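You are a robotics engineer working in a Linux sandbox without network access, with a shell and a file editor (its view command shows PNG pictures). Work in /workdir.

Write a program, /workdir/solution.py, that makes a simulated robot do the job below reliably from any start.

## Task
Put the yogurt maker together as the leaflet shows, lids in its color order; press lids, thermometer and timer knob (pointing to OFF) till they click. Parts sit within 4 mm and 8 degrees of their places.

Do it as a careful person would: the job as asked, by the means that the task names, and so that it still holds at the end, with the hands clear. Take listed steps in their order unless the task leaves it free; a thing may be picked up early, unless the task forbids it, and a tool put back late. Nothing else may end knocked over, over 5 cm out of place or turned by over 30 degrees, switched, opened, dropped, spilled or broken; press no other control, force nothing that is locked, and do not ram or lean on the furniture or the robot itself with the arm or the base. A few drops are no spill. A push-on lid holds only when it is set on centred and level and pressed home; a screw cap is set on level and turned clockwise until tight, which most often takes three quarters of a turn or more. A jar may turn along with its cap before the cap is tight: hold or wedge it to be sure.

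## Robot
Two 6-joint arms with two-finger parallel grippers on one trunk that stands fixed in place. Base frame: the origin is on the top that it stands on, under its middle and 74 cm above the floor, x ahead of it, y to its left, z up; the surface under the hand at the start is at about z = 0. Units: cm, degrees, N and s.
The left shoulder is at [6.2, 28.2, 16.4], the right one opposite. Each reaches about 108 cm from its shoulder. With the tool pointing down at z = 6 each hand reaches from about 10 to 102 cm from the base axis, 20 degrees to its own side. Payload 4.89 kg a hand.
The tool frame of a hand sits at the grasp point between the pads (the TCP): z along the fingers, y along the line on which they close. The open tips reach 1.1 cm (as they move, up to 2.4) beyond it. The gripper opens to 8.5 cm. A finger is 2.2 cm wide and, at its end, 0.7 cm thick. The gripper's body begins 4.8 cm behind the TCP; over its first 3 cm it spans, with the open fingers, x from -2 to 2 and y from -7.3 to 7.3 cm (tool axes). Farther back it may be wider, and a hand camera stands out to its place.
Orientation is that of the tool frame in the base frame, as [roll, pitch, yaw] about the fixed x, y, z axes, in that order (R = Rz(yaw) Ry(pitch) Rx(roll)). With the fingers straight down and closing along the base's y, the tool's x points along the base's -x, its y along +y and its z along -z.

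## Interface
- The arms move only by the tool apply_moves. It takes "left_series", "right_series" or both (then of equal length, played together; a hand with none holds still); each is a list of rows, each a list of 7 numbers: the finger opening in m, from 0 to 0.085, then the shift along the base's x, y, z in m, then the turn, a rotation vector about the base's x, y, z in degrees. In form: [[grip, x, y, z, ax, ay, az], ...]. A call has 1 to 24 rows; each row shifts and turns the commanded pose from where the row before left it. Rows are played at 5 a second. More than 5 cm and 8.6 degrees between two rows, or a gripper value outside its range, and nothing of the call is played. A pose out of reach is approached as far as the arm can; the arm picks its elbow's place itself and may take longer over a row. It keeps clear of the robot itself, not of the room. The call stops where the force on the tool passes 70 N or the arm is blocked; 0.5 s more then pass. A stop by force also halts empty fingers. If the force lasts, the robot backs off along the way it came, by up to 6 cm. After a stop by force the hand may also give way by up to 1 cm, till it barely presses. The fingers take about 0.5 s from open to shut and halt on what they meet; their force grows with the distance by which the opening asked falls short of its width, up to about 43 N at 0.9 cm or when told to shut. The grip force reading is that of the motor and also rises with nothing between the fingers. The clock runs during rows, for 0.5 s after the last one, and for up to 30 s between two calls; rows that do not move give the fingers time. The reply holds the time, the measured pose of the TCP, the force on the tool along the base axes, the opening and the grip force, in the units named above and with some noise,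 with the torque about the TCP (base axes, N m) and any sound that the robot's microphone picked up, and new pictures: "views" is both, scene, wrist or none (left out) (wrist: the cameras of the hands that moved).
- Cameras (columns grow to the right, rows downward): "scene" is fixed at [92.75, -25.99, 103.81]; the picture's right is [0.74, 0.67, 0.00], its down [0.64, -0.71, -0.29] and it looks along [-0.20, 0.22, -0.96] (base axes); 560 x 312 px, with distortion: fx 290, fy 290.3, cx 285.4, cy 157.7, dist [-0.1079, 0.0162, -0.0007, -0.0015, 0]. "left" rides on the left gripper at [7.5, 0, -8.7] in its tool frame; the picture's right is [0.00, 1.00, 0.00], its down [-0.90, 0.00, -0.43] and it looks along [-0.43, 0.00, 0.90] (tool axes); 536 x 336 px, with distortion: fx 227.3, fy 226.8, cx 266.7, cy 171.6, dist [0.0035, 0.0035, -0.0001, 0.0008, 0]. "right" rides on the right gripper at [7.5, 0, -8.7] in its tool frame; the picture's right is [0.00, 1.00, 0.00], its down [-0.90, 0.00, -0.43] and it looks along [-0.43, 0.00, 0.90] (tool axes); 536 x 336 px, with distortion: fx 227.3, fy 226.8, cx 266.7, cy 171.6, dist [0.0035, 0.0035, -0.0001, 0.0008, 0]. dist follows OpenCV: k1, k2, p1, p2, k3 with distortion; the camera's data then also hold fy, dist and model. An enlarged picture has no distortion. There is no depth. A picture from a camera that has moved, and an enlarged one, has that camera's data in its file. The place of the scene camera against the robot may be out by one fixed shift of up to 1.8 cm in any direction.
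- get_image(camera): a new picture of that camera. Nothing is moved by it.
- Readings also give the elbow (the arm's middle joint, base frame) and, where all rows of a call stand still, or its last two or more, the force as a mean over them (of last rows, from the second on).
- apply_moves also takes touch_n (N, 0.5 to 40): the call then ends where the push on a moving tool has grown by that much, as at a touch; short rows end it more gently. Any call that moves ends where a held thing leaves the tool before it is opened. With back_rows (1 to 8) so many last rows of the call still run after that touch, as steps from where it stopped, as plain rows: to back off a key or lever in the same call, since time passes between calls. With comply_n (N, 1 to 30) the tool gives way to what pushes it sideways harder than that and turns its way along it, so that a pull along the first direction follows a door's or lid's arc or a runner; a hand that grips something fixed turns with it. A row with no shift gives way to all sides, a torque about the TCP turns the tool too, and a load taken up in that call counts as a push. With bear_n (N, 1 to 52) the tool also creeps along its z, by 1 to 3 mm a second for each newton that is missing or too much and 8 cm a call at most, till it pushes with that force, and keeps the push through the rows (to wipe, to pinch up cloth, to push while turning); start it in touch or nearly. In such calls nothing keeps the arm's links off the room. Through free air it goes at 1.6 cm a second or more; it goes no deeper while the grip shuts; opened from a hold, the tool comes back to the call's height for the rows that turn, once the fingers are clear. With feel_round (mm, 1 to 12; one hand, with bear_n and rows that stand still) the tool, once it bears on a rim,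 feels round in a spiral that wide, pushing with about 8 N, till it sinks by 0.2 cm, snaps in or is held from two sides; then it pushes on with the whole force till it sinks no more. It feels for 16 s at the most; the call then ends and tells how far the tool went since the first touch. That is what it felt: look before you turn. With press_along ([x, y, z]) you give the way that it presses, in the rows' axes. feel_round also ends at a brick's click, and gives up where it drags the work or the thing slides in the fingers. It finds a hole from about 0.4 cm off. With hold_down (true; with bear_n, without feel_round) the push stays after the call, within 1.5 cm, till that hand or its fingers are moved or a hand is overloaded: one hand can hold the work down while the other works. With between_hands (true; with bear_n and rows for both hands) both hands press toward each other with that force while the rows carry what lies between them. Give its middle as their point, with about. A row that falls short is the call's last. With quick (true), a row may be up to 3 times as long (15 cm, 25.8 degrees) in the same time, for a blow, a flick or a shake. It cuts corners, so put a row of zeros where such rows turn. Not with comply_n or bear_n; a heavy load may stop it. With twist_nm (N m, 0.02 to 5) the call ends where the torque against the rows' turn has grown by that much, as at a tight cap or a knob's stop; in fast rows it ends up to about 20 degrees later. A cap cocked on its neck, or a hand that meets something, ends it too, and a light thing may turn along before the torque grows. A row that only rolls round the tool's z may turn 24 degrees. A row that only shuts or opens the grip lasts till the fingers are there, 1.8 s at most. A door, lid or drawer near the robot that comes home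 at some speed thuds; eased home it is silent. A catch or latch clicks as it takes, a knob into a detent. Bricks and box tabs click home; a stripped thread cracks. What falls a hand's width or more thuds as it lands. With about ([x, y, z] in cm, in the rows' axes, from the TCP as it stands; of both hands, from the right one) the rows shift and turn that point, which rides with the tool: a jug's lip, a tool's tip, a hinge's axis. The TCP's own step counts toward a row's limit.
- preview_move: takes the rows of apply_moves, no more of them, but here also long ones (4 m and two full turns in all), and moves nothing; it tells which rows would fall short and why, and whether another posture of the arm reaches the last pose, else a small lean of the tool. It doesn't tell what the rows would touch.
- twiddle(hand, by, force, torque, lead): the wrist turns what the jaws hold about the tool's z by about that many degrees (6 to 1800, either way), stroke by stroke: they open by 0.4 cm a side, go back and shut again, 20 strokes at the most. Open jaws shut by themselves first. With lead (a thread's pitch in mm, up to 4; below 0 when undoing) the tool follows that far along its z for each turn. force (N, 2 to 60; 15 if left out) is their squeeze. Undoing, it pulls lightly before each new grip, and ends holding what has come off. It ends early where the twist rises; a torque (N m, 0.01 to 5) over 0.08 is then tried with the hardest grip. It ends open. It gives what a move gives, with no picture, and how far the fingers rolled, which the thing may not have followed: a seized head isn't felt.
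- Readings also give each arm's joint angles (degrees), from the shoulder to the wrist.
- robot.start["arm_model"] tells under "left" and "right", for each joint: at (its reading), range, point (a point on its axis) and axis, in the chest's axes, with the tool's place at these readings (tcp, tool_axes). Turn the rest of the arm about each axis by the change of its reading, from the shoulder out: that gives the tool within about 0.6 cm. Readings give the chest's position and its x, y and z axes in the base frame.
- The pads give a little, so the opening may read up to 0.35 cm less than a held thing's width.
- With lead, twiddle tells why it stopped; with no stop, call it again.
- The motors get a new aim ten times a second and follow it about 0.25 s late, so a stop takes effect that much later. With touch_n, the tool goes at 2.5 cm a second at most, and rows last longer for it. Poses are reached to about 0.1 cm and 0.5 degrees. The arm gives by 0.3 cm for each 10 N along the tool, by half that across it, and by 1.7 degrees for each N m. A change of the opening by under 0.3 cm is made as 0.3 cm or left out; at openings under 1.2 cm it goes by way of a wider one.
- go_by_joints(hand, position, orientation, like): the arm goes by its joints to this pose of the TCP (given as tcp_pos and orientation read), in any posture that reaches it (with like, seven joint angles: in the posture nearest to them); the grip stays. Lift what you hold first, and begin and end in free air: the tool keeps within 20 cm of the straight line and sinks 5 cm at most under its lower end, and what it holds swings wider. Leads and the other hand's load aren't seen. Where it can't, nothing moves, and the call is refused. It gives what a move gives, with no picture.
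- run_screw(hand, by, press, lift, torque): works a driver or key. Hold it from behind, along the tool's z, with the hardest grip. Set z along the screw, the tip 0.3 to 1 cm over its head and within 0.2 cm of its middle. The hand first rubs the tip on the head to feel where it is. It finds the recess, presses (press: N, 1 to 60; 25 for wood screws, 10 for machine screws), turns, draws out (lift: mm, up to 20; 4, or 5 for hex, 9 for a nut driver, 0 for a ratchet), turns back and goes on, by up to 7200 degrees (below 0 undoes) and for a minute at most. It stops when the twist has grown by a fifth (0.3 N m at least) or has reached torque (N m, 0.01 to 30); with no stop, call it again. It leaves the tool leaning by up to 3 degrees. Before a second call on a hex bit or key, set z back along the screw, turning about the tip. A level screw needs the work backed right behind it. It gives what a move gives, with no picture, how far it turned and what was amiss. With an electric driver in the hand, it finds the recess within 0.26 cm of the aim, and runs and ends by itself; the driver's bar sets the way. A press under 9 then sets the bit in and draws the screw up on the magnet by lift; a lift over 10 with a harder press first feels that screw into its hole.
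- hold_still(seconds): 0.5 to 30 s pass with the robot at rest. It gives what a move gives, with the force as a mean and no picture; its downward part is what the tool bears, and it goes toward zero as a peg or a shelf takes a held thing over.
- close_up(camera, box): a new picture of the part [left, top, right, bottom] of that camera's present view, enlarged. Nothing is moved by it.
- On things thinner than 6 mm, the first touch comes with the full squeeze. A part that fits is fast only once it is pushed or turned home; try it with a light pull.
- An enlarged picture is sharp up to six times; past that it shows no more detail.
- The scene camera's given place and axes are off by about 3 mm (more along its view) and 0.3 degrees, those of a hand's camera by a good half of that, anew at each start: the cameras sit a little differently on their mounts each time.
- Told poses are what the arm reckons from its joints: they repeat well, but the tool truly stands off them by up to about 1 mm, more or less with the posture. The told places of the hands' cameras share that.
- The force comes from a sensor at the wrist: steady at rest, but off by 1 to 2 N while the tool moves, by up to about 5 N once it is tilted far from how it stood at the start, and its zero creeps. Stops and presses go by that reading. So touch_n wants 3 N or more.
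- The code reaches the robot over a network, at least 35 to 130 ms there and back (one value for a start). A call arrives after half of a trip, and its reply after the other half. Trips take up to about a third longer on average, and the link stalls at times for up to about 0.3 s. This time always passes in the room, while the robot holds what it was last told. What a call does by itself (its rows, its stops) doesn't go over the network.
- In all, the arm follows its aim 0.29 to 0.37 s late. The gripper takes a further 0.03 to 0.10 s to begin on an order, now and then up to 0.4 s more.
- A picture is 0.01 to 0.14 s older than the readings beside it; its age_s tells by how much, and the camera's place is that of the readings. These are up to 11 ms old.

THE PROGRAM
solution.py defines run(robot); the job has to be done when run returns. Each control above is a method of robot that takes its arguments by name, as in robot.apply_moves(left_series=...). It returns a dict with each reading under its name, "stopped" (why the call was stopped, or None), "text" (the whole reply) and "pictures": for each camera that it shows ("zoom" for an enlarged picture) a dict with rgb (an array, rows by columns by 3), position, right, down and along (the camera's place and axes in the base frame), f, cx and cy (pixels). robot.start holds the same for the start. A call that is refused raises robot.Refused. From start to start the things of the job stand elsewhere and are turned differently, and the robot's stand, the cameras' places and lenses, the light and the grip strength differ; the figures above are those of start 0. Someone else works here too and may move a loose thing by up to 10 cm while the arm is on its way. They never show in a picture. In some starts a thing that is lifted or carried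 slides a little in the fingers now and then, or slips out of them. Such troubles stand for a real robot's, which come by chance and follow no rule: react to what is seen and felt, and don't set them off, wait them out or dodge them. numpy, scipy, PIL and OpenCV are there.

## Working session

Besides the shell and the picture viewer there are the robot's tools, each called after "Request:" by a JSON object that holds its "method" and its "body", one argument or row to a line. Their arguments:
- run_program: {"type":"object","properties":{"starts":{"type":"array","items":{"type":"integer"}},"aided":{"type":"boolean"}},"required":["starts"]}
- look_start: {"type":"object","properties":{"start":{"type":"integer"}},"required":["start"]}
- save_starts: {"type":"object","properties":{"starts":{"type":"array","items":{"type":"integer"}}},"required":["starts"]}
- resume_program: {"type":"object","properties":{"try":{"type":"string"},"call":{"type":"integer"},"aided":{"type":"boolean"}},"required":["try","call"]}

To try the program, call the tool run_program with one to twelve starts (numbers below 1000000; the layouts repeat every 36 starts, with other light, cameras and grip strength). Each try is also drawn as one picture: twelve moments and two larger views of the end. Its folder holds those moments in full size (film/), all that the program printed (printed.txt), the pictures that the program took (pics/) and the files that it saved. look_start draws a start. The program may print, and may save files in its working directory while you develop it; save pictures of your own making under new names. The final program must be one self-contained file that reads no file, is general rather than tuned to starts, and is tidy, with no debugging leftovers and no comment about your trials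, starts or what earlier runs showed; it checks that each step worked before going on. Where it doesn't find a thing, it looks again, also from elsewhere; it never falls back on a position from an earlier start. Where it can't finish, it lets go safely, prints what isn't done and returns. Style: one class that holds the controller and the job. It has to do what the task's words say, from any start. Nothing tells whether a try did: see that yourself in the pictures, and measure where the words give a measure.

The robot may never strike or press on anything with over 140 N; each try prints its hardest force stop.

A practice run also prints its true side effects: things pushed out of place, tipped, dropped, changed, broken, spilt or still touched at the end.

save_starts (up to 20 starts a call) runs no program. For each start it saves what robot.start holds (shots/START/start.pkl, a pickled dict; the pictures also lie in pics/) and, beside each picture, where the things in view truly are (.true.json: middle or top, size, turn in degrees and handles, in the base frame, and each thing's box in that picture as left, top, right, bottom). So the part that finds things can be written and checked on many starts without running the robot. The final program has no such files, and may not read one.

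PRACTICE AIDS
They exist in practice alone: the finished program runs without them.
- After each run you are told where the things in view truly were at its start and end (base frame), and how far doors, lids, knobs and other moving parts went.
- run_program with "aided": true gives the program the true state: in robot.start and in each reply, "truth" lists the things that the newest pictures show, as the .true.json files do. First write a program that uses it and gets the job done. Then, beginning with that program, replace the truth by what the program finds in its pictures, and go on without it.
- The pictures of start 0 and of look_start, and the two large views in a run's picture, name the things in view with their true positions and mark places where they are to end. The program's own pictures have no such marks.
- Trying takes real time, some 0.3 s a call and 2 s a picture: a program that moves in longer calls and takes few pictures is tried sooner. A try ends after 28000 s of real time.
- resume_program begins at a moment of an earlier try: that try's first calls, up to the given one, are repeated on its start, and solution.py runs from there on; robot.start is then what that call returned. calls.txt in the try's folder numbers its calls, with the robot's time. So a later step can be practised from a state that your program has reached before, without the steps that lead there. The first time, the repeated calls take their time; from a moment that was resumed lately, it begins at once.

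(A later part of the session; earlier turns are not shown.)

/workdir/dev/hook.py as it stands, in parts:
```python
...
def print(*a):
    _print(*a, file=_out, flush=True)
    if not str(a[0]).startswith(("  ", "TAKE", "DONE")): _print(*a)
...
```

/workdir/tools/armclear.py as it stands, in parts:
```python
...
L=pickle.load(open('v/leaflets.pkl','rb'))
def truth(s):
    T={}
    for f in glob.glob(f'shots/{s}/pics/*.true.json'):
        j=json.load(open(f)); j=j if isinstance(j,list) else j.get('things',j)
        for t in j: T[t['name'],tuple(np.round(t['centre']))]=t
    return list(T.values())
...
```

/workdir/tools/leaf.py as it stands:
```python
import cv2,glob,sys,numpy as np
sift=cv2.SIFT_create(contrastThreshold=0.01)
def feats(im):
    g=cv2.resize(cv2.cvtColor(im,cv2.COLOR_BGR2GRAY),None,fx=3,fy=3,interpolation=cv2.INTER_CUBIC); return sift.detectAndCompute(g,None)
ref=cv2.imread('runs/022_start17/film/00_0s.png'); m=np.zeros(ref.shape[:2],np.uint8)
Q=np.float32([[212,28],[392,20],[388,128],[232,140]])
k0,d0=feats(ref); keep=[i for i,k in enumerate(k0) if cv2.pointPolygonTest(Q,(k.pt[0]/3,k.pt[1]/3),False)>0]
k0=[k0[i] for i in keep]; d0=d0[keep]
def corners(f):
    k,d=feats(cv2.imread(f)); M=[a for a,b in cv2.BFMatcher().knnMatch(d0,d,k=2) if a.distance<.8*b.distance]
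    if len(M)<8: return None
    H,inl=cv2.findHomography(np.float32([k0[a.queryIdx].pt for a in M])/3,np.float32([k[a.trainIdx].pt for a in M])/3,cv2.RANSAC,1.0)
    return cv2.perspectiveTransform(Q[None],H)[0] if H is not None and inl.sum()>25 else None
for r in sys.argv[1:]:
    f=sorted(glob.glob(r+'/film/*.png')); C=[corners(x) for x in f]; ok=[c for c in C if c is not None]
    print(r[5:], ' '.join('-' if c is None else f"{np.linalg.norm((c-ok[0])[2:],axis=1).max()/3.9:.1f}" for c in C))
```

```bash
cd /workdir && python3 tools/leaf.py runs/028_start22 runs/027_start22 runs/022_start9 runs/022_start1 runs/021_start2 runs/022_start35; cat > tools/arm2.py <<'E'
import sys; sys.path.insert(0,'tools')
from armclear import L,truth,np
Z=np.array([0,0,1.])
def caps(side,p,back):
    b=np.array([6.0,42*side,16.4]); W=p+24.2*back; d=W[:2]-b[:2]; r=np.hypot(*d); a=np.arctan2(d[1],d[0])+side*np.arcsin(13.3/r)
    e=np.array([np.cos(a),np.sin(a),0]); n=side*np.array([np.sin(a),-np.cos(a),0])
    ax=np.cross(np.cross(Z,e),back); ax/=np.linalg.norm(ax); P=W-10*ax-13.3*n
    rad,h=(P-b)@e,P[2]-16.4; D=np.hypot(rad,h)
    el=np.arctan2(h,rad)+np.arccos(min(1,(42.5**2+D*D-39.2**2)/(2*42.5*D))); E=b+42.5*(np.cos(el)*e+np.sin(el)*Z)
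    return {'sh':(b+8*n,b+15.5*n,6.0),'up':(b+13.8*n,E+13.8*n,5.0),'el':(E+15.5*n,E,6.0),'fo':(E+.7*n,P+.7*n,4.0),'w1':(P-2*n,P+15*n,4.0),'w2':(P+13.3*n,W+2*ax,4.0),'w3':(W+2*back,p+8*back,4.2)},D,90-np.degrees(el)
def back(heading,lean): h,l=np.radians([heading,lean]); return np.array([np.cos(h)*np.sin(l),np.sin(h)*np.sin(l),np.cos(l)])
def clear(B,side,p,bk,push=True):
    """forward shift of the board needed to be free (negative: room)"""
    u,v=np.meshgrid(np.linspace(0,1,43),np.linspace(0,1,30)); P=B[3]+u.reshape(-1,1)*(B[2]-B[3])+v.reshape(-1,1)*(B[0]-B[3])
    C,D,j2=caps(side,np.array(p,float),bk)
    def room(P,keys):
        out={}
        for k in keys:
            a,b,r=C[k]; t=np.clip((P-a)@(b-a)/((b-a)@(b-a)),0,1); out[k]=np.linalg.norm(P-a-t[:,None]*(b-a),axis=1).min()-r
        return min(out.values())
    hit=[s for s in np.arange(0,20,.5) if room(P+(s,0,0),('sh','up'))<0]
    return (hit[-1]+.5 if hit and hit[0]==0 else 0), room(P,('el','fo','w1','w2','w3')), D
def well(s):
    b=[t for t in truth(s) if 'maker base' in t['name']][0]; a=np.radians(b['yaw']); return np.array(b['centre'][:2])+2.15*np.array([-np.sin(a),np.cos(a)])
WELL={s:well(s) for s in L}
def report(name,side,off,z,h,l,only=None):
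    R={s:clear(L[s],side,(*(WELL[s]+off),z),back(h,l)) for s in (only or L)}
    P=np.array([r[0] for r in R.values()])
    print(f"{name:10s} off {off} head {h} lean {l}: push max {P.max():.1f} mean {P.mean():.2f} n>3 {(P>3).sum()} | wrist room {min(r[1] for r in R.values()):.1f} Dmin {min(r[2] for r in R.values()):.0f} Dmax {max(r[2] for r in R.values()):.0f}")
if __name__=='__main__':
    report('knob',-1,(8,-42),3.3,0,0); report('jar',-1,(9,-36),6.3,0,0); report('tray',-1,(5,-28),6.3,0,0)
    for off in ((5,-28),(-6,-28),(12,-28),(-6,-22),(12,-23)):
        for h,l in ((0,45),(0,30),(180,45),(180,60),(90,45),(-90,45),(-90,30),(45,45),(225,45),(135,45),(-45,45)): report('jar',-1,off,4,h,l)
    ly=[0,1,2,9,11,12,14,19,21,26,30,35]
    report('th pick',1,(10,42),3.5,0,0,ly)
    for h in (90,0,-45,180,135,225,-90): report('th',1,(7,28),3,h,45,ly)
E
python3 tools/arm2.py
```

```text
028_start22 0.0 1.8 1.8 1.8 1.8 1.8 1.8 4.3 4.3 4.6 4.6 5.1
027_start22 0.0 1.7 1.6 1.9 1.9 1.8 2.0 1.6 1.9 2.0 2.0 3.0
022_start9 0.0 - 0.2 0.1 0.2 0.1 0.4 0.1 - 0.1 0.2 0.3
022_start1 0.0 - 1.9 1.6 1.5 1.7 1.7 1.6 1.6 1.8 1.7 1.7
021_start2 0.0 0.1 0.8 0.2 0.1 0.1 0.3 0.3 0.1 0.0 0.1 0.0
022_start35 0.0 - - 0.3 - 0.1 0.2 - 0.2 0.3 0.4 0.1
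knob       off (8, -42) head 0 lean 0: push max 10.5 mean 1.28 n>3 6 | wrist room 17.7 Dmin 38 Dmax 57
jar        off (9, -36) head 0 lean 0: push max 8.5 mean 0.92 n>3 4 | wrist room 16.8 Dmin 41 Dmax 59
tray       off (5, -28) head 0 lean 0: push max 6.0 mean 0.51 n>3 3 | wrist room 10.9 Dmin 38 Dmax 56
jar        off (5, -28) head 0 lean 45: push max 11.0 mean 1.81 n>3 8 | wrist room 6.9 Dmin 57 Dmax 76
jar        off (5, -28) head 0 lean 30: push max 9.0 mean 1.01 n>3 4 | wrist room 12.6 Dmin 51 Dmax 69
jar        off (5, -28) head 180 lean 45: push max 11.0 mean 1.33 n>3 6 | wrist room 0.1 Dmin 20 Dmax 41
jar        off (5, -28) head 180 lean 60: push max 17.0 mean 2.81 n>3 9 | wrist room -3.6 Dmin 20 Dmax 40
jar        off (5, -28) head 90 lean 45: push max 4.5 mean 0.33 n>3 2 | wrist room 6.7 Dmin 41 Dmax 62
jar        off (5, -28) head -90 lean 45: push max 11.5 mean 1.43 n>3 7 | wrist room 14.0 Dmin 35 Dmax 55
jar        off (5, -28) head -90 lean 30: push max 10.0 mean 1.14 n>3 4 | wrist room 12.8 Dmin 35 Dmax 54
jar        off (5, -28) head 45 lean 45: push max 7.5 mean 0.86 n>3 4 | wrist room 8.7 Dmin 53 Dmax 73
jar        off (5, -28) head 225 lean 45: push max 11.5 mean 1.42 n>3 7 | wrist room 8.2 Dmin 21 Dmax 42
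jar        off (5, -28) head 135 lean 45: push max 6.0 mean 0.46 n>3 3 | wrist room -3.9 Dmin 28 Dmax 48
jar        off (5, -28) head -45 lean 45: push max 12.0 mean 1.68 n>3 7 | wrist room 11.8 Dmin 50 Dmax 69
jar        off (-6, -28) head 0 lean 45: push max 8.5 mean 0.89 n>3 4 | wrist room 6.4 Dmin 46 Dmax 65
jar        off (-6, -28) head 0 lean 30: push max 6.5 mean 0.57 n>3 4 | wrist room 5.6 Dmin 40 Dmax 59
jar        off (-6, -28) head 180 lean 45: push max 14.5 mean 2.00 n>3 7 | wrist room -3.6 Dmin 7 Dmax 30
jar        off (-6, -28) head 180 lean 60: push max 20.0 mean 1.99 n>3 8 | wrist room -2.4 Dmin 8 Dmax 29
jar        off (-6, -28) head 90 lean 45: push max 1.5 mean 0.06 n>3 0 | wrist room -2.3 Dmin 30 Dmax 52
jar        off (-6, -28) head -90 lean 45: push max 11.0 mean 1.31 n>3 6 | wrist room 9.4 Dmin 25 Dmax 44
jar        off (-6, -28) head -90 lean 30: push max 9.5 mean 1.00 n>3 4 | wrist room 7.0 Dmin 24 Dmax 43
jar        off (-6, -28) head 45 lean 45: push max 4.5 mean 0.38 n>3 2 | wrist room 2.2 Dmin 43 Dmax 63
jar        off (-6, -28) head 225 lean 45: push max 11.5 mean 1.33 n>3 6 | wrist room 4.2 Dmin 9 Dmax 30
jar        off (-6, -28) head 135 lean 45: push max 5.0 mean 0.26 n>3 1 | wrist room -4.0 Dmin 17 Dmax 39
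jar        off (-6, -28) head -45 lean 45: push max 10.5 mean 1.22 n>3 5 | wrist room 9.2 Dmin 39 Dmax 58
jar        off (12, -28) head 0 lean 45: push max 18.5 mean 3.53 n>3 12 | wrist room 1.8 Dmin 64 Dmax 82
jar        off (12, -28) head 0 lean 30: push max 11.0 mean 1.71 n>3 8 | wrist room 7.0 Dmin 58 Dmax 76
jar        off (12, -28) head 180 lean 45: push max 11.0 mean 1.39 n>3 7 | wrist room 0.2 Dmin 28 Dmax 48
jar        off (12, -28) head 180 lean 60: push max 15.5 mean 2.51 n>3 9 | wrist room 1.6 Dmin 27 Dmax 47
jar        off (12, -28) head 90 lean 45: push max 6.0 mean 0.56 n>3 4 | wrist room 8.8 Dmin 47 Dmax 68
jar        off (12, -28) head -90 lean 45: push max 12.5 mean 1.62 n>3 7 | wrist room 14.7 Dmin 42 Dmax 61
jar        off (12, -28) head -90 lean 30: push max 10.5 mean 1.33 n>3 7 | wrist room 15.7 Dmin 42 Dmax 61
jar        off (12, -28) head 45 lean 45: push max 15.0 mean 3.18 n>3 13 | wrist room 2.9 Dmin 60 Dmax 79
jar        off (12, -28) head 225 lean 45: push max 12.0 mean 1.56 n>3 7 | wrist room 10.4 Dmin 29 Dmax 49
jar        off (12, -28) head 135 lean 45: push max 7.0 mean 0.62 n>3 4 | wrist room -0.4 Dmin 35 Dmax 55
jar        off (12, -28) head -45 lean 45: push max 14.0 mean 2.26 n>3 9 | wrist room 7.2 Dmin 57 Dmax 75
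jar        off (-6, -22) head 0 lean 45: push max 7.0 mean 0.65 n>3 4 | wrist room 1.9 Dmin 47 Dmax 66
jar        off (-6, -22) head 0 lean 30: push max 5.5 mean 0.43 n>3 3 | wrist room 1.1 Dmin 41 Dmax 60
jar        off (-6, -22) head 180 lean 45: push max 11.5 mean 1.21 n>3 5 | wrist room -3.9 Dmin 10 Dmax 33
jar        off (-6, -22) head 180 lean 60: push max 20.0 mean 4.12 n>3 11 | wrist room -4.0 Dmin 11 Dmax 33
jar        off (-6, -22) head 90 lean 45: push max 0.0 mean 0.00 n>3 0 | wrist room -2.6 Dmin 34 Dmax 56
jar        off (-6, -22) head -90 lean 45: push max 9.5 mean 1.07 n>3 4 | wrist room 3.7 Dmin 24 Dmax 43
jar        off (-6, -22) head -90 lean 30: push max 7.5 mean 0.69 n>3 4 | wrist room 2.0 Dmin 25 Dmax 43
jar        off (-6, -22) head 45 lean 45: push max 3.5 mean 0.28 n>3 1 | wrist room -0.5 Dmin 45 Dmax 66
jar        off (-6, -22) head 225 lean 45: push max 10.5 mean 1.26 n>3 6 | wrist room -0.6 Dmin 10 Dmax 31
jar        off (-6, -22) head 135 lean 45: push max 1.5 mean 0.04 n>3 0 | wrist room -4.0 Dmin 21 Dmax 42
jar        off (-6, -22) head -45 lean 45: push max 9.0 mean 0.97 n>3 4 | wrist room 3.8 Dmin 39 Dmax 58
jar        off (12, -23) head 0 lean 45: push max 20.0 mean 4.51 n>3 16 | wrist room 0.4 Dmin 64 Dmax 83
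jar        off (12, -23) head 0 lean 30: push max 10.0 mean 1.62 n>3 6 | wrist room 6.1 Dmin 58 Dmax 77
jar        off (12, -23) head 180 lean 45: push max 9.5 mean 1.10 n>3 4 | wrist room -2.9 Dmin 29 Dmax 49
jar        off (12, -23) head 180 lean 60: push max 14.0 mean 2.36 n>3 8 | wrist room -2.3 Dmin 28 Dmax 48
jar        off (12, -23) head 90 lean 45: push max 5.0 mean 0.46 n>3 3 | wrist room 8.4 Dmin 49 Dmax 70
jar        off (12, -23) head -90 lean 45: push max 11.5 mean 1.47 n>3 7 | wrist room 14.2 Dmin 42 Dmax 61
jar        off (12, -23) head -90 lean 30: push max 9.5 mean 1.14 n>3 4 | wrist room 15.2 Dmin 42 Dmax 61
jar        off (12, -23) head 45 lean 45: push max 20.0 mean 5.01 n>3 17 | wrist room 1.3 Dmin 61 Dmax 81
jar        off (12, -23) head 225 lean 45: push max 11.0 mean 1.44 n>3 7 | wrist room 6.6 Dmin 30 Dmax 50
jar        off (12, -23) head 135 lean 45: push max 5.5 mean 0.44 n>3 3 | wrist room 0.8 Dmin 37 Dmax 57
jar        off (12, -23) head -45 lean 45: push max 13.0 mean 2.21 n>3 9 | wrist room 6.7 Dmin 57 Dmax 76
th pick    off (10, 42) head 0 lean 0: push max 2.0 mean 0.17 n>3 0 | wrist room 12.0 Dmin 44 Dmax 59
th         off (7, 28) head 90 lean 45: push max 2.5 mean 0.21 n>3 0 | wrist room 10.5 Dmin 40 Dmax 54
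th         off (7, 28) head 0 lean 45: push max 10.5 mean 2.33 n>3 4 | wrist room -3.9 Dmin 62 Dmax 78
th         off (7, 28) head -45 lean 45: push max 10.0 mean 1.50 n>3 2 | wrist room -4.9 Dmin 59 Dmax 78
th         off (7, 28) head 180 lean 45: push max 2.5 mean 0.46 n>3 0 | wrist room -3.7 Dmin 26 Dmax 46
th         off (7, 28) head 135 lean 45: push max 2.5 mean 0.21 n>3 0 | wrist room 3.9 Dmin 28 Dmax 45
th         off (7, 28) head 225 lean 45: push max 0.0 mean 0.00 n>3 0 | wrist room -1.7 Dmin 34 Dmax 54
th         off (7, 28) head -90 lean 45: push max 0.0 mean 0.00 n>3 0 | wrist room 2.1 Dmin 47 Dmax 68
```

```bash
cd /workdir && ls && wc -l src/*.py && cat src/10_head.py src/20_move.py
```

```text
build.sh
dev
pics
runs
shots
solution.py
src
start0
tools
v
x.sh
  144 src/10_head.py
  121 src/20_move.py
  152 src/30_shapes.py
  229 src/40_sight.py
  206 src/45_find.py
  314 src/50_job.py
 1166 total
"""Puts the yogurt maker together: knob, rack, jars, lids, cover, thermometer.

The hand cameras find each part by its known outline. A held part is measured in
the fingers and its seat is measured below it before the part is set down.
Lengths are in cm, angles in degrees, poses are 4 x 4 matrices.
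"""
from itertools import cycle
from types import SimpleNamespace

import cv2
import numpy as np
from scipy.ndimage import gaussian_filter1d
from scipy.optimize import least_squares
from scipy.spatial.transform import Rotation

UP = np.array([0.0, 0.0, 1.0])
SIDE = {"left": 1, "right": -1}
OTHER = {"left": "right", "right": "left"}
ARM_AXIS = np.array([6.2, 42.0])

# The base's frame has its origin under the middle of the well, with x to the
# right and y to the back for someone who faces the panel.
TRAY_Z, WELL_Z, PANEL_Z, LEDGE_Z, RIM_Z = 0.5, 2.2, 4.0, 5.0, 5.7
SHAFT = (7.45, -10.8)
LABELS = {"red": (-11.0, -6.65), "yellow": (-6.42, -2.07), "blue": (-1.83, 2.53)}
PANEL_EDGES = [((a + 0.3, -10.9, b - 0.3, -10.9), (0, 1), colour) for colour, (a, b) in LABELS.items()] + [
    ((-11, -12.1, -11, -11.2), (-1, 0), "red"), ((2.53, -12.1, 2.53, -11.2), (1, 0), "blue"),
    ((-11, -9.1, 11, -9.1), (0, 1), "dark"), ((3, -12.41, 11, -12.41), (0, -1), "dark"),
    ((-11.4, -10.8, -11.4, -9.3), (-1, 0), "dark"), ((11.4, -12.2, 11.4, -9.3), (1, 0), "dark")]
HOLES = [(x, y) for x in (-7.2, 0.0, 7.2) for y in (3.9, -3.9)]
PIN_R, SHAFT_H = 0.2, 0.9
HOLE_R, PLATE_H, POST_H = 2.54, 2.21, 4.6
KNOB_R, KNOB_H = 1.37, 1.75
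JAR_R, JAR_H, MOUTH_R = 2.4, 6.8, 2.063
BODY_R, FOOT_0, FOOT_F = 2.1, 0.41, 0.32
BEAD_R, PLATE_T = 0.093, 0.28
LID_R, LID_H, LID_SINK = 2.63, 1.24, 0.9
COVER_H, HANDLE_R, HANDLE_H = 5.55, 1.44, 7.65
GROMMET_X, GROMMET_R, GROMMET_H = 7.2, 0.88, 6.0
HEAD_R, HEAD_H, STEM_R, STEM_L, NEEDLE_AT = 1.7, 1.26, 0.16, 3.75, 166.0
HOLDER_R, HOLDER_H, BORE_R = 0.8, 4.3, 0.255

# Width between the pads, opening, and heights of the finger tips and of the part's top.
GRASP = {"knob": (2.7, 4.2, 0.55, KNOB_H), "rack": (2.7, 5.4, 1.1, PLATE_H),
         "jar": (4.8, 6.3, JAR_H - 3.0, JAR_H), "cover": (2.9, 5.0, COVER_H + 0.45, HANDLE_H),
         "thermometer": (3.4, 5.0, -1.1, 0.0), **{c: (5.3, 6.6, 0.25, LID_H) for c in LABELS}}
STOCK = {"right": {"rack": 1, "jar": 6, "knob": 1},
         "left": {"cover": 1, **{colour: 2 for colour in LABELS}, "thermometer": 1, "holder": 1}}
# How far a part overlaps what it goes onto, and which part has a socket how far below its seat.
ENTRY = {"knob": SHAFT_H, "rack": RIM_Z - WELL_Z, "jar": PLATE_H, "cover": RIM_Z - LEDGE_Z, "thermometer": STEM_L,
         **{colour: 1.0 for colour in LABELS}}
# How far above its seat a part may come to rest, where that is not 0.5.
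SLACK = {"cover": 0.25, "thermometer": 2.9}
SOCKET = {"knob": ("shaft", 0.0), "thermometer": ("grommet", HEAD_H)}
ROUND, LARGE, SNAPS = ("jar", *LABELS), ("rack", "cover"), ("knob", "thermometer", *LABELS)
# How far the turn of a part is searched about a guess.
SPIN = {"base": 2, "rack": 2, "cover": 2, "knob": 10, "thermometer": 8}
# Parts that can be stood up again: the radius that they lie on, the heading that they are
# laid out in, and the places on their axes where they may be held, with their widths there.
TIPPED = {"jar": (JAR_R, 0, [(3.7, 2 * JAR_R)]),
          "thermometer": (HEAD_R, 90, [(-0.6, 2 * HEAD_R), (-0.2, 2 * HEAD_R), (-2.8, 2 * STEM_R), (-3.6, 2 * STEM_R)])}
# The share of an outline that has to be found, and the share that leaves no doubt.
MATCH, SURE = 0.48, 0.77
# How far beyond a seat the hand stops to see it past its load.
LOOKOUT = 3.5
STILL, WRIST_RANGE = [0.0] * 6, 165.0

# What is more inside an edge than outside it, as weights of red, green, blue.
TINT = {"any": (0, 0, 0), "light": (0.33, 0.34, 0.33),
        "dark": (-0.33, -0.34, -0.33), "green": (-1, 1, 0), "red": (0.7, -0.7, 0),
        "yellow": (0.4, 0.4, -0.8), "blue": (-0.5, -0.5, 1)}


def turn(axis, angle):
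    return Rotation.from_euler(axis, angle, degrees=True).as_matrix()


def frame(position=(0, 0, 0), rotation=None, yaw=0.0):
    pose = np.eye(4)
    pose[:3, :3] = turn("z", yaw) if rotation is None else rotation
    pose[:3, 3] = position
    return pose


def carry(pose, points):
    return np.asarray(points, float) @ pose[:3, :3].T + pose[:3, 3]


def heading(vector):
    return float(np.degrees(np.arctan2(vector[1], vector[0])))


def wrap(angle):
    return (angle + 180.0) % 360.0 - 180.0


def tilt(pose):
    return float(np.degrees(np.arccos(np.clip(pose[2, 2], -1, 1))))


def tipped(pose):
    return tilt(pose) > 15


def apart(a, b):
    """The level distance between two poses."""
    return float(np.linalg.norm(a[:2, 3] - b[:2, 3]))


def ramp(x, low, high):
    return np.clip((x - low) / (high - low), 0, 1)


def downward(yaw):
    """The tool's rotation with the fingers straight down; at 0 the camera is on the robot's side."""
    return turn("z", yaw) @ np.diag([-1.0, 1.0, -1.0])


def leaning(yaw, lean):
    """The tool's rotation with the wrist leant away from the camera's side."""
    return turn("z", yaw) @ turn("y", lean) @ downward(0)


def tip_reach(gap):
    """How far the finger tips stand beyond the TCP at an opening."""
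    return float(np.interp(gap, [0, 3, 5, 6.5, 8.5], [2.42, 2.36, 2.1, 1.77, 1.08]))


def lifted(pose, height):
    return frame((0, 0, height)) @ pose


def backed(tool, distance):
    return tool @ frame((0, 0, -distance))


def nudged(pose, step, axes, pivot):
    """A pose after a step of shift and turn, given in some axes, about a pivot."""
    spin = Rotation.from_rotvec(axes @ step[3:], degrees=True).as_matrix()
    return frame(pivot + axes @ step[:3] - spin @ pivot, spin) @ pose


def inverse(pose):
    return np.linalg.inv(pose)


class YogurtMakerJob:
    """Controller and job. A step that fails raises RuntimeError and is tried again."""

    def __init__(self, robot):
        self.robot, self.reply, self.hand = robot, robot.start, "right"
        self.grip = {hand: 8.5 for hand in SIDE}
        self.mount = {hand: np.eye(4) for hand in SIDE}
        self.lens = {hand: self.make_view(hand, robot.start["pictures"][hand], self.tool(hand), 8.5) for hand in SIDE}
        self.base = SimpleNamespace(kind="base", pose=frame((57, 0, 0)))
        self.loose, self.fitted, self.emptied = [], [], {hand: [] for hand in SIDE}
        self.vantages = {hand: cycle(((-6, 0), (2, 30), (-12, -30))) for hand in SIDE}
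        self.load, self.snapped, self.snags = None, False, []

    @staticmethod
    def need(value, trouble):
        if value is None or value is False or value is np.False_:
            raise RuntimeError(trouble)
        return value

    # ---------------------------------------------------------------- moving

    def tool(self, hand=None):
        hand = hand or self.hand
        return frame(self.reply[hand + "_tcp_pos"], turn("xyz", self.reply[hand + "_orientation"]))

    def gap(self):
        return self.reply[self.hand + "_finger_gap"]

    def force(self):
        return self.reply[self.hand + "_wrist_force"][2]

    def play(self, steps, **options):
        """Plays steps of shift (cm) and turn; tells why they stopped, if they did."""
        rows = [[self.grip[self.hand] / 100, *(float(x) / 100 for x in step[:3]), *map(float, step[3:])]
                for step in steps]
        for first in range(0, len(rows), 24):
            self.reply = self.robot.apply_moves(**{self.hand + "_series": rows[first:first + 24]}, **options)
            self.snapped |= any(line.startswith("heard") and ("snap" in line or "click" in line)
                                for line in self.reply["text"].splitlines())
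            if self.load and self.gap() < max(self.load.width - 0.6, 0.4 * self.load.width):
                part, part.pose, self.load = self.load.part, self.tool() @ self.load.held, None
                raise RuntimeError(f"the {part.kind} slipped out of the fingers")
            if self.reply["stopped"]:
                break
        return self.reply["stopped"]

    def yaw(self, pose):
        """The yaw of a tool pose, within the turn that the working hand's wrist can make."""
        middle = -15 * SIDE[self.hand]
        return wrap(heading(pose[:3, 1]) - 90 - middle) + middle

    def strain(self, pose):
        """By how much the wrist would have to turn past its range for a tool pose."""
        ahead, inward = pose[0, 3] - ARM_AXIS[0], ARM_AXIS[1] - SIDE[self.hand] * pose[1, 3]
        swing = np.degrees(np.arctan2(inward, ahead) - np.arcsin(min(1, 13.3 / np.hypot(ahead, inward))))
        return max(0.0, abs(swing + SIDE[self.hand] * self.yaw(pose)) - WRIST_RANGE)

    def steps(self, start, end, pace):
        """A straight way between two poses that keeps the wrist within its range."""
        yaw, shift = self.yaw(start), end[:3, 3] - start[:3, 3]
        spin = self.yaw(end) - yaw
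        first = turn("z", -yaw) @ start[:3, :3]
        lean = Rotation.from_matrix(turn("z", -yaw - spin) @ end[:3, :3] @ first.T).as_rotvec(degrees=True)
        count = int(max(np.linalg.norm(shift) / pace, np.hypot(spin, np.linalg.norm(lean)) / 8)) + 1
        way = [Rotation.from_euler("z", yaw + t * spin, degrees=True) * Rotation.from_rotvec(t * lean, degrees=True)
               for t in np.linspace(0, 1, count + 1)]
        return [[*shift / count, *(b * a.inv()).as_rotvec(degrees=True)] for a, b in zip(way, way[1:])]

    def go(self, *poses, pace=4.0):
        """Moves through free air by way of some poses."""
        steps = []
        for start, end in zip((self.tool(), *poses), poses):
            steps += self.steps(start, end, pace) + [STILL] * 2
        stopped = self.play(steps[:-1])
        self.need(not stopped, f"the arm was stopped: {stopped}")
        self.need(np.linalg.norm(self.tool()[:3, 3] - poses[-1][:3, 3]) < 1.0, "a pose is out of reach")

    def feel(self, goal, force=4.0, pace=0.3):
        """Moves to a pose unless something is touched on the way; tells how much of the way is left."""
        way = goal[:3, 3] - self.tool()[:3, 3]
        self.play(self.steps(self.tool(), goal, pace), touch_n=force)
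        return float((goal[:3, 3] - self.tool()[:3, 3]) @ way / max(np.linalg.norm(way), 1e-6))

    def settle(self, goal):
        """Takes out the error that a move has left; the joints make no turns of under half a degree."""
        for _ in range(5):
            step = np.sum(self.steps(self.tool(), goal, 4.0), 0)
            step[3:] *= np.abs(step[3:]) > 0.28
            if np.linalg.norm(step[:3] * (1, 1, 0.4)) < 0.05 and not step[3:].any():
                break
            count = int(max(np.linalg.norm(step[:3]), np.linalg.norm(step[3:]) / 4)) + 1
            self.play([step / count] * count + [STILL])

    def above(self, tool):
        """A tool pose, raised if need be till the fingers and their load clear all parts."""
        lowest = tool[2, 3] - 3.0
        if self.load:
            lowest = min(lowest, carry(tool @ self.load.held, self.hull(self.load.part.kind))[:, 2].min())
        top = self.obstacles(self.load and self.load.part)[:, 2].max()
        return lifted(tool, max(0.0, max(top, TRAY_Z + JAR_H) + 2.0 - lowest))

    def travel(self, goal):
        """Goes to a pose: up, across above everything, and down by feel."""
        self.go(self.above(self.tool()), self.above(goal))
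        if self.tool()[2, 3] > goal[2, 3] + 0.3:
            self.need(self.feel(goal, 5.0, 0.45) < 0.3, "something is in the hand's way")

    def fingers(self, opening):
        self.grip[self.hand] = float(np.clip(opening, 0, 8.5))
        self.play([STILL] * 3)

    def park(self):
        self.travel(frame((48, 42 * SIDE[self.hand], 36), downward(0)))

    def use(self, hand):
        """Makes a hand the working one, with the other out of its way."""
        if hand != self.hand:
            self.park()
            self.hand = hand
```

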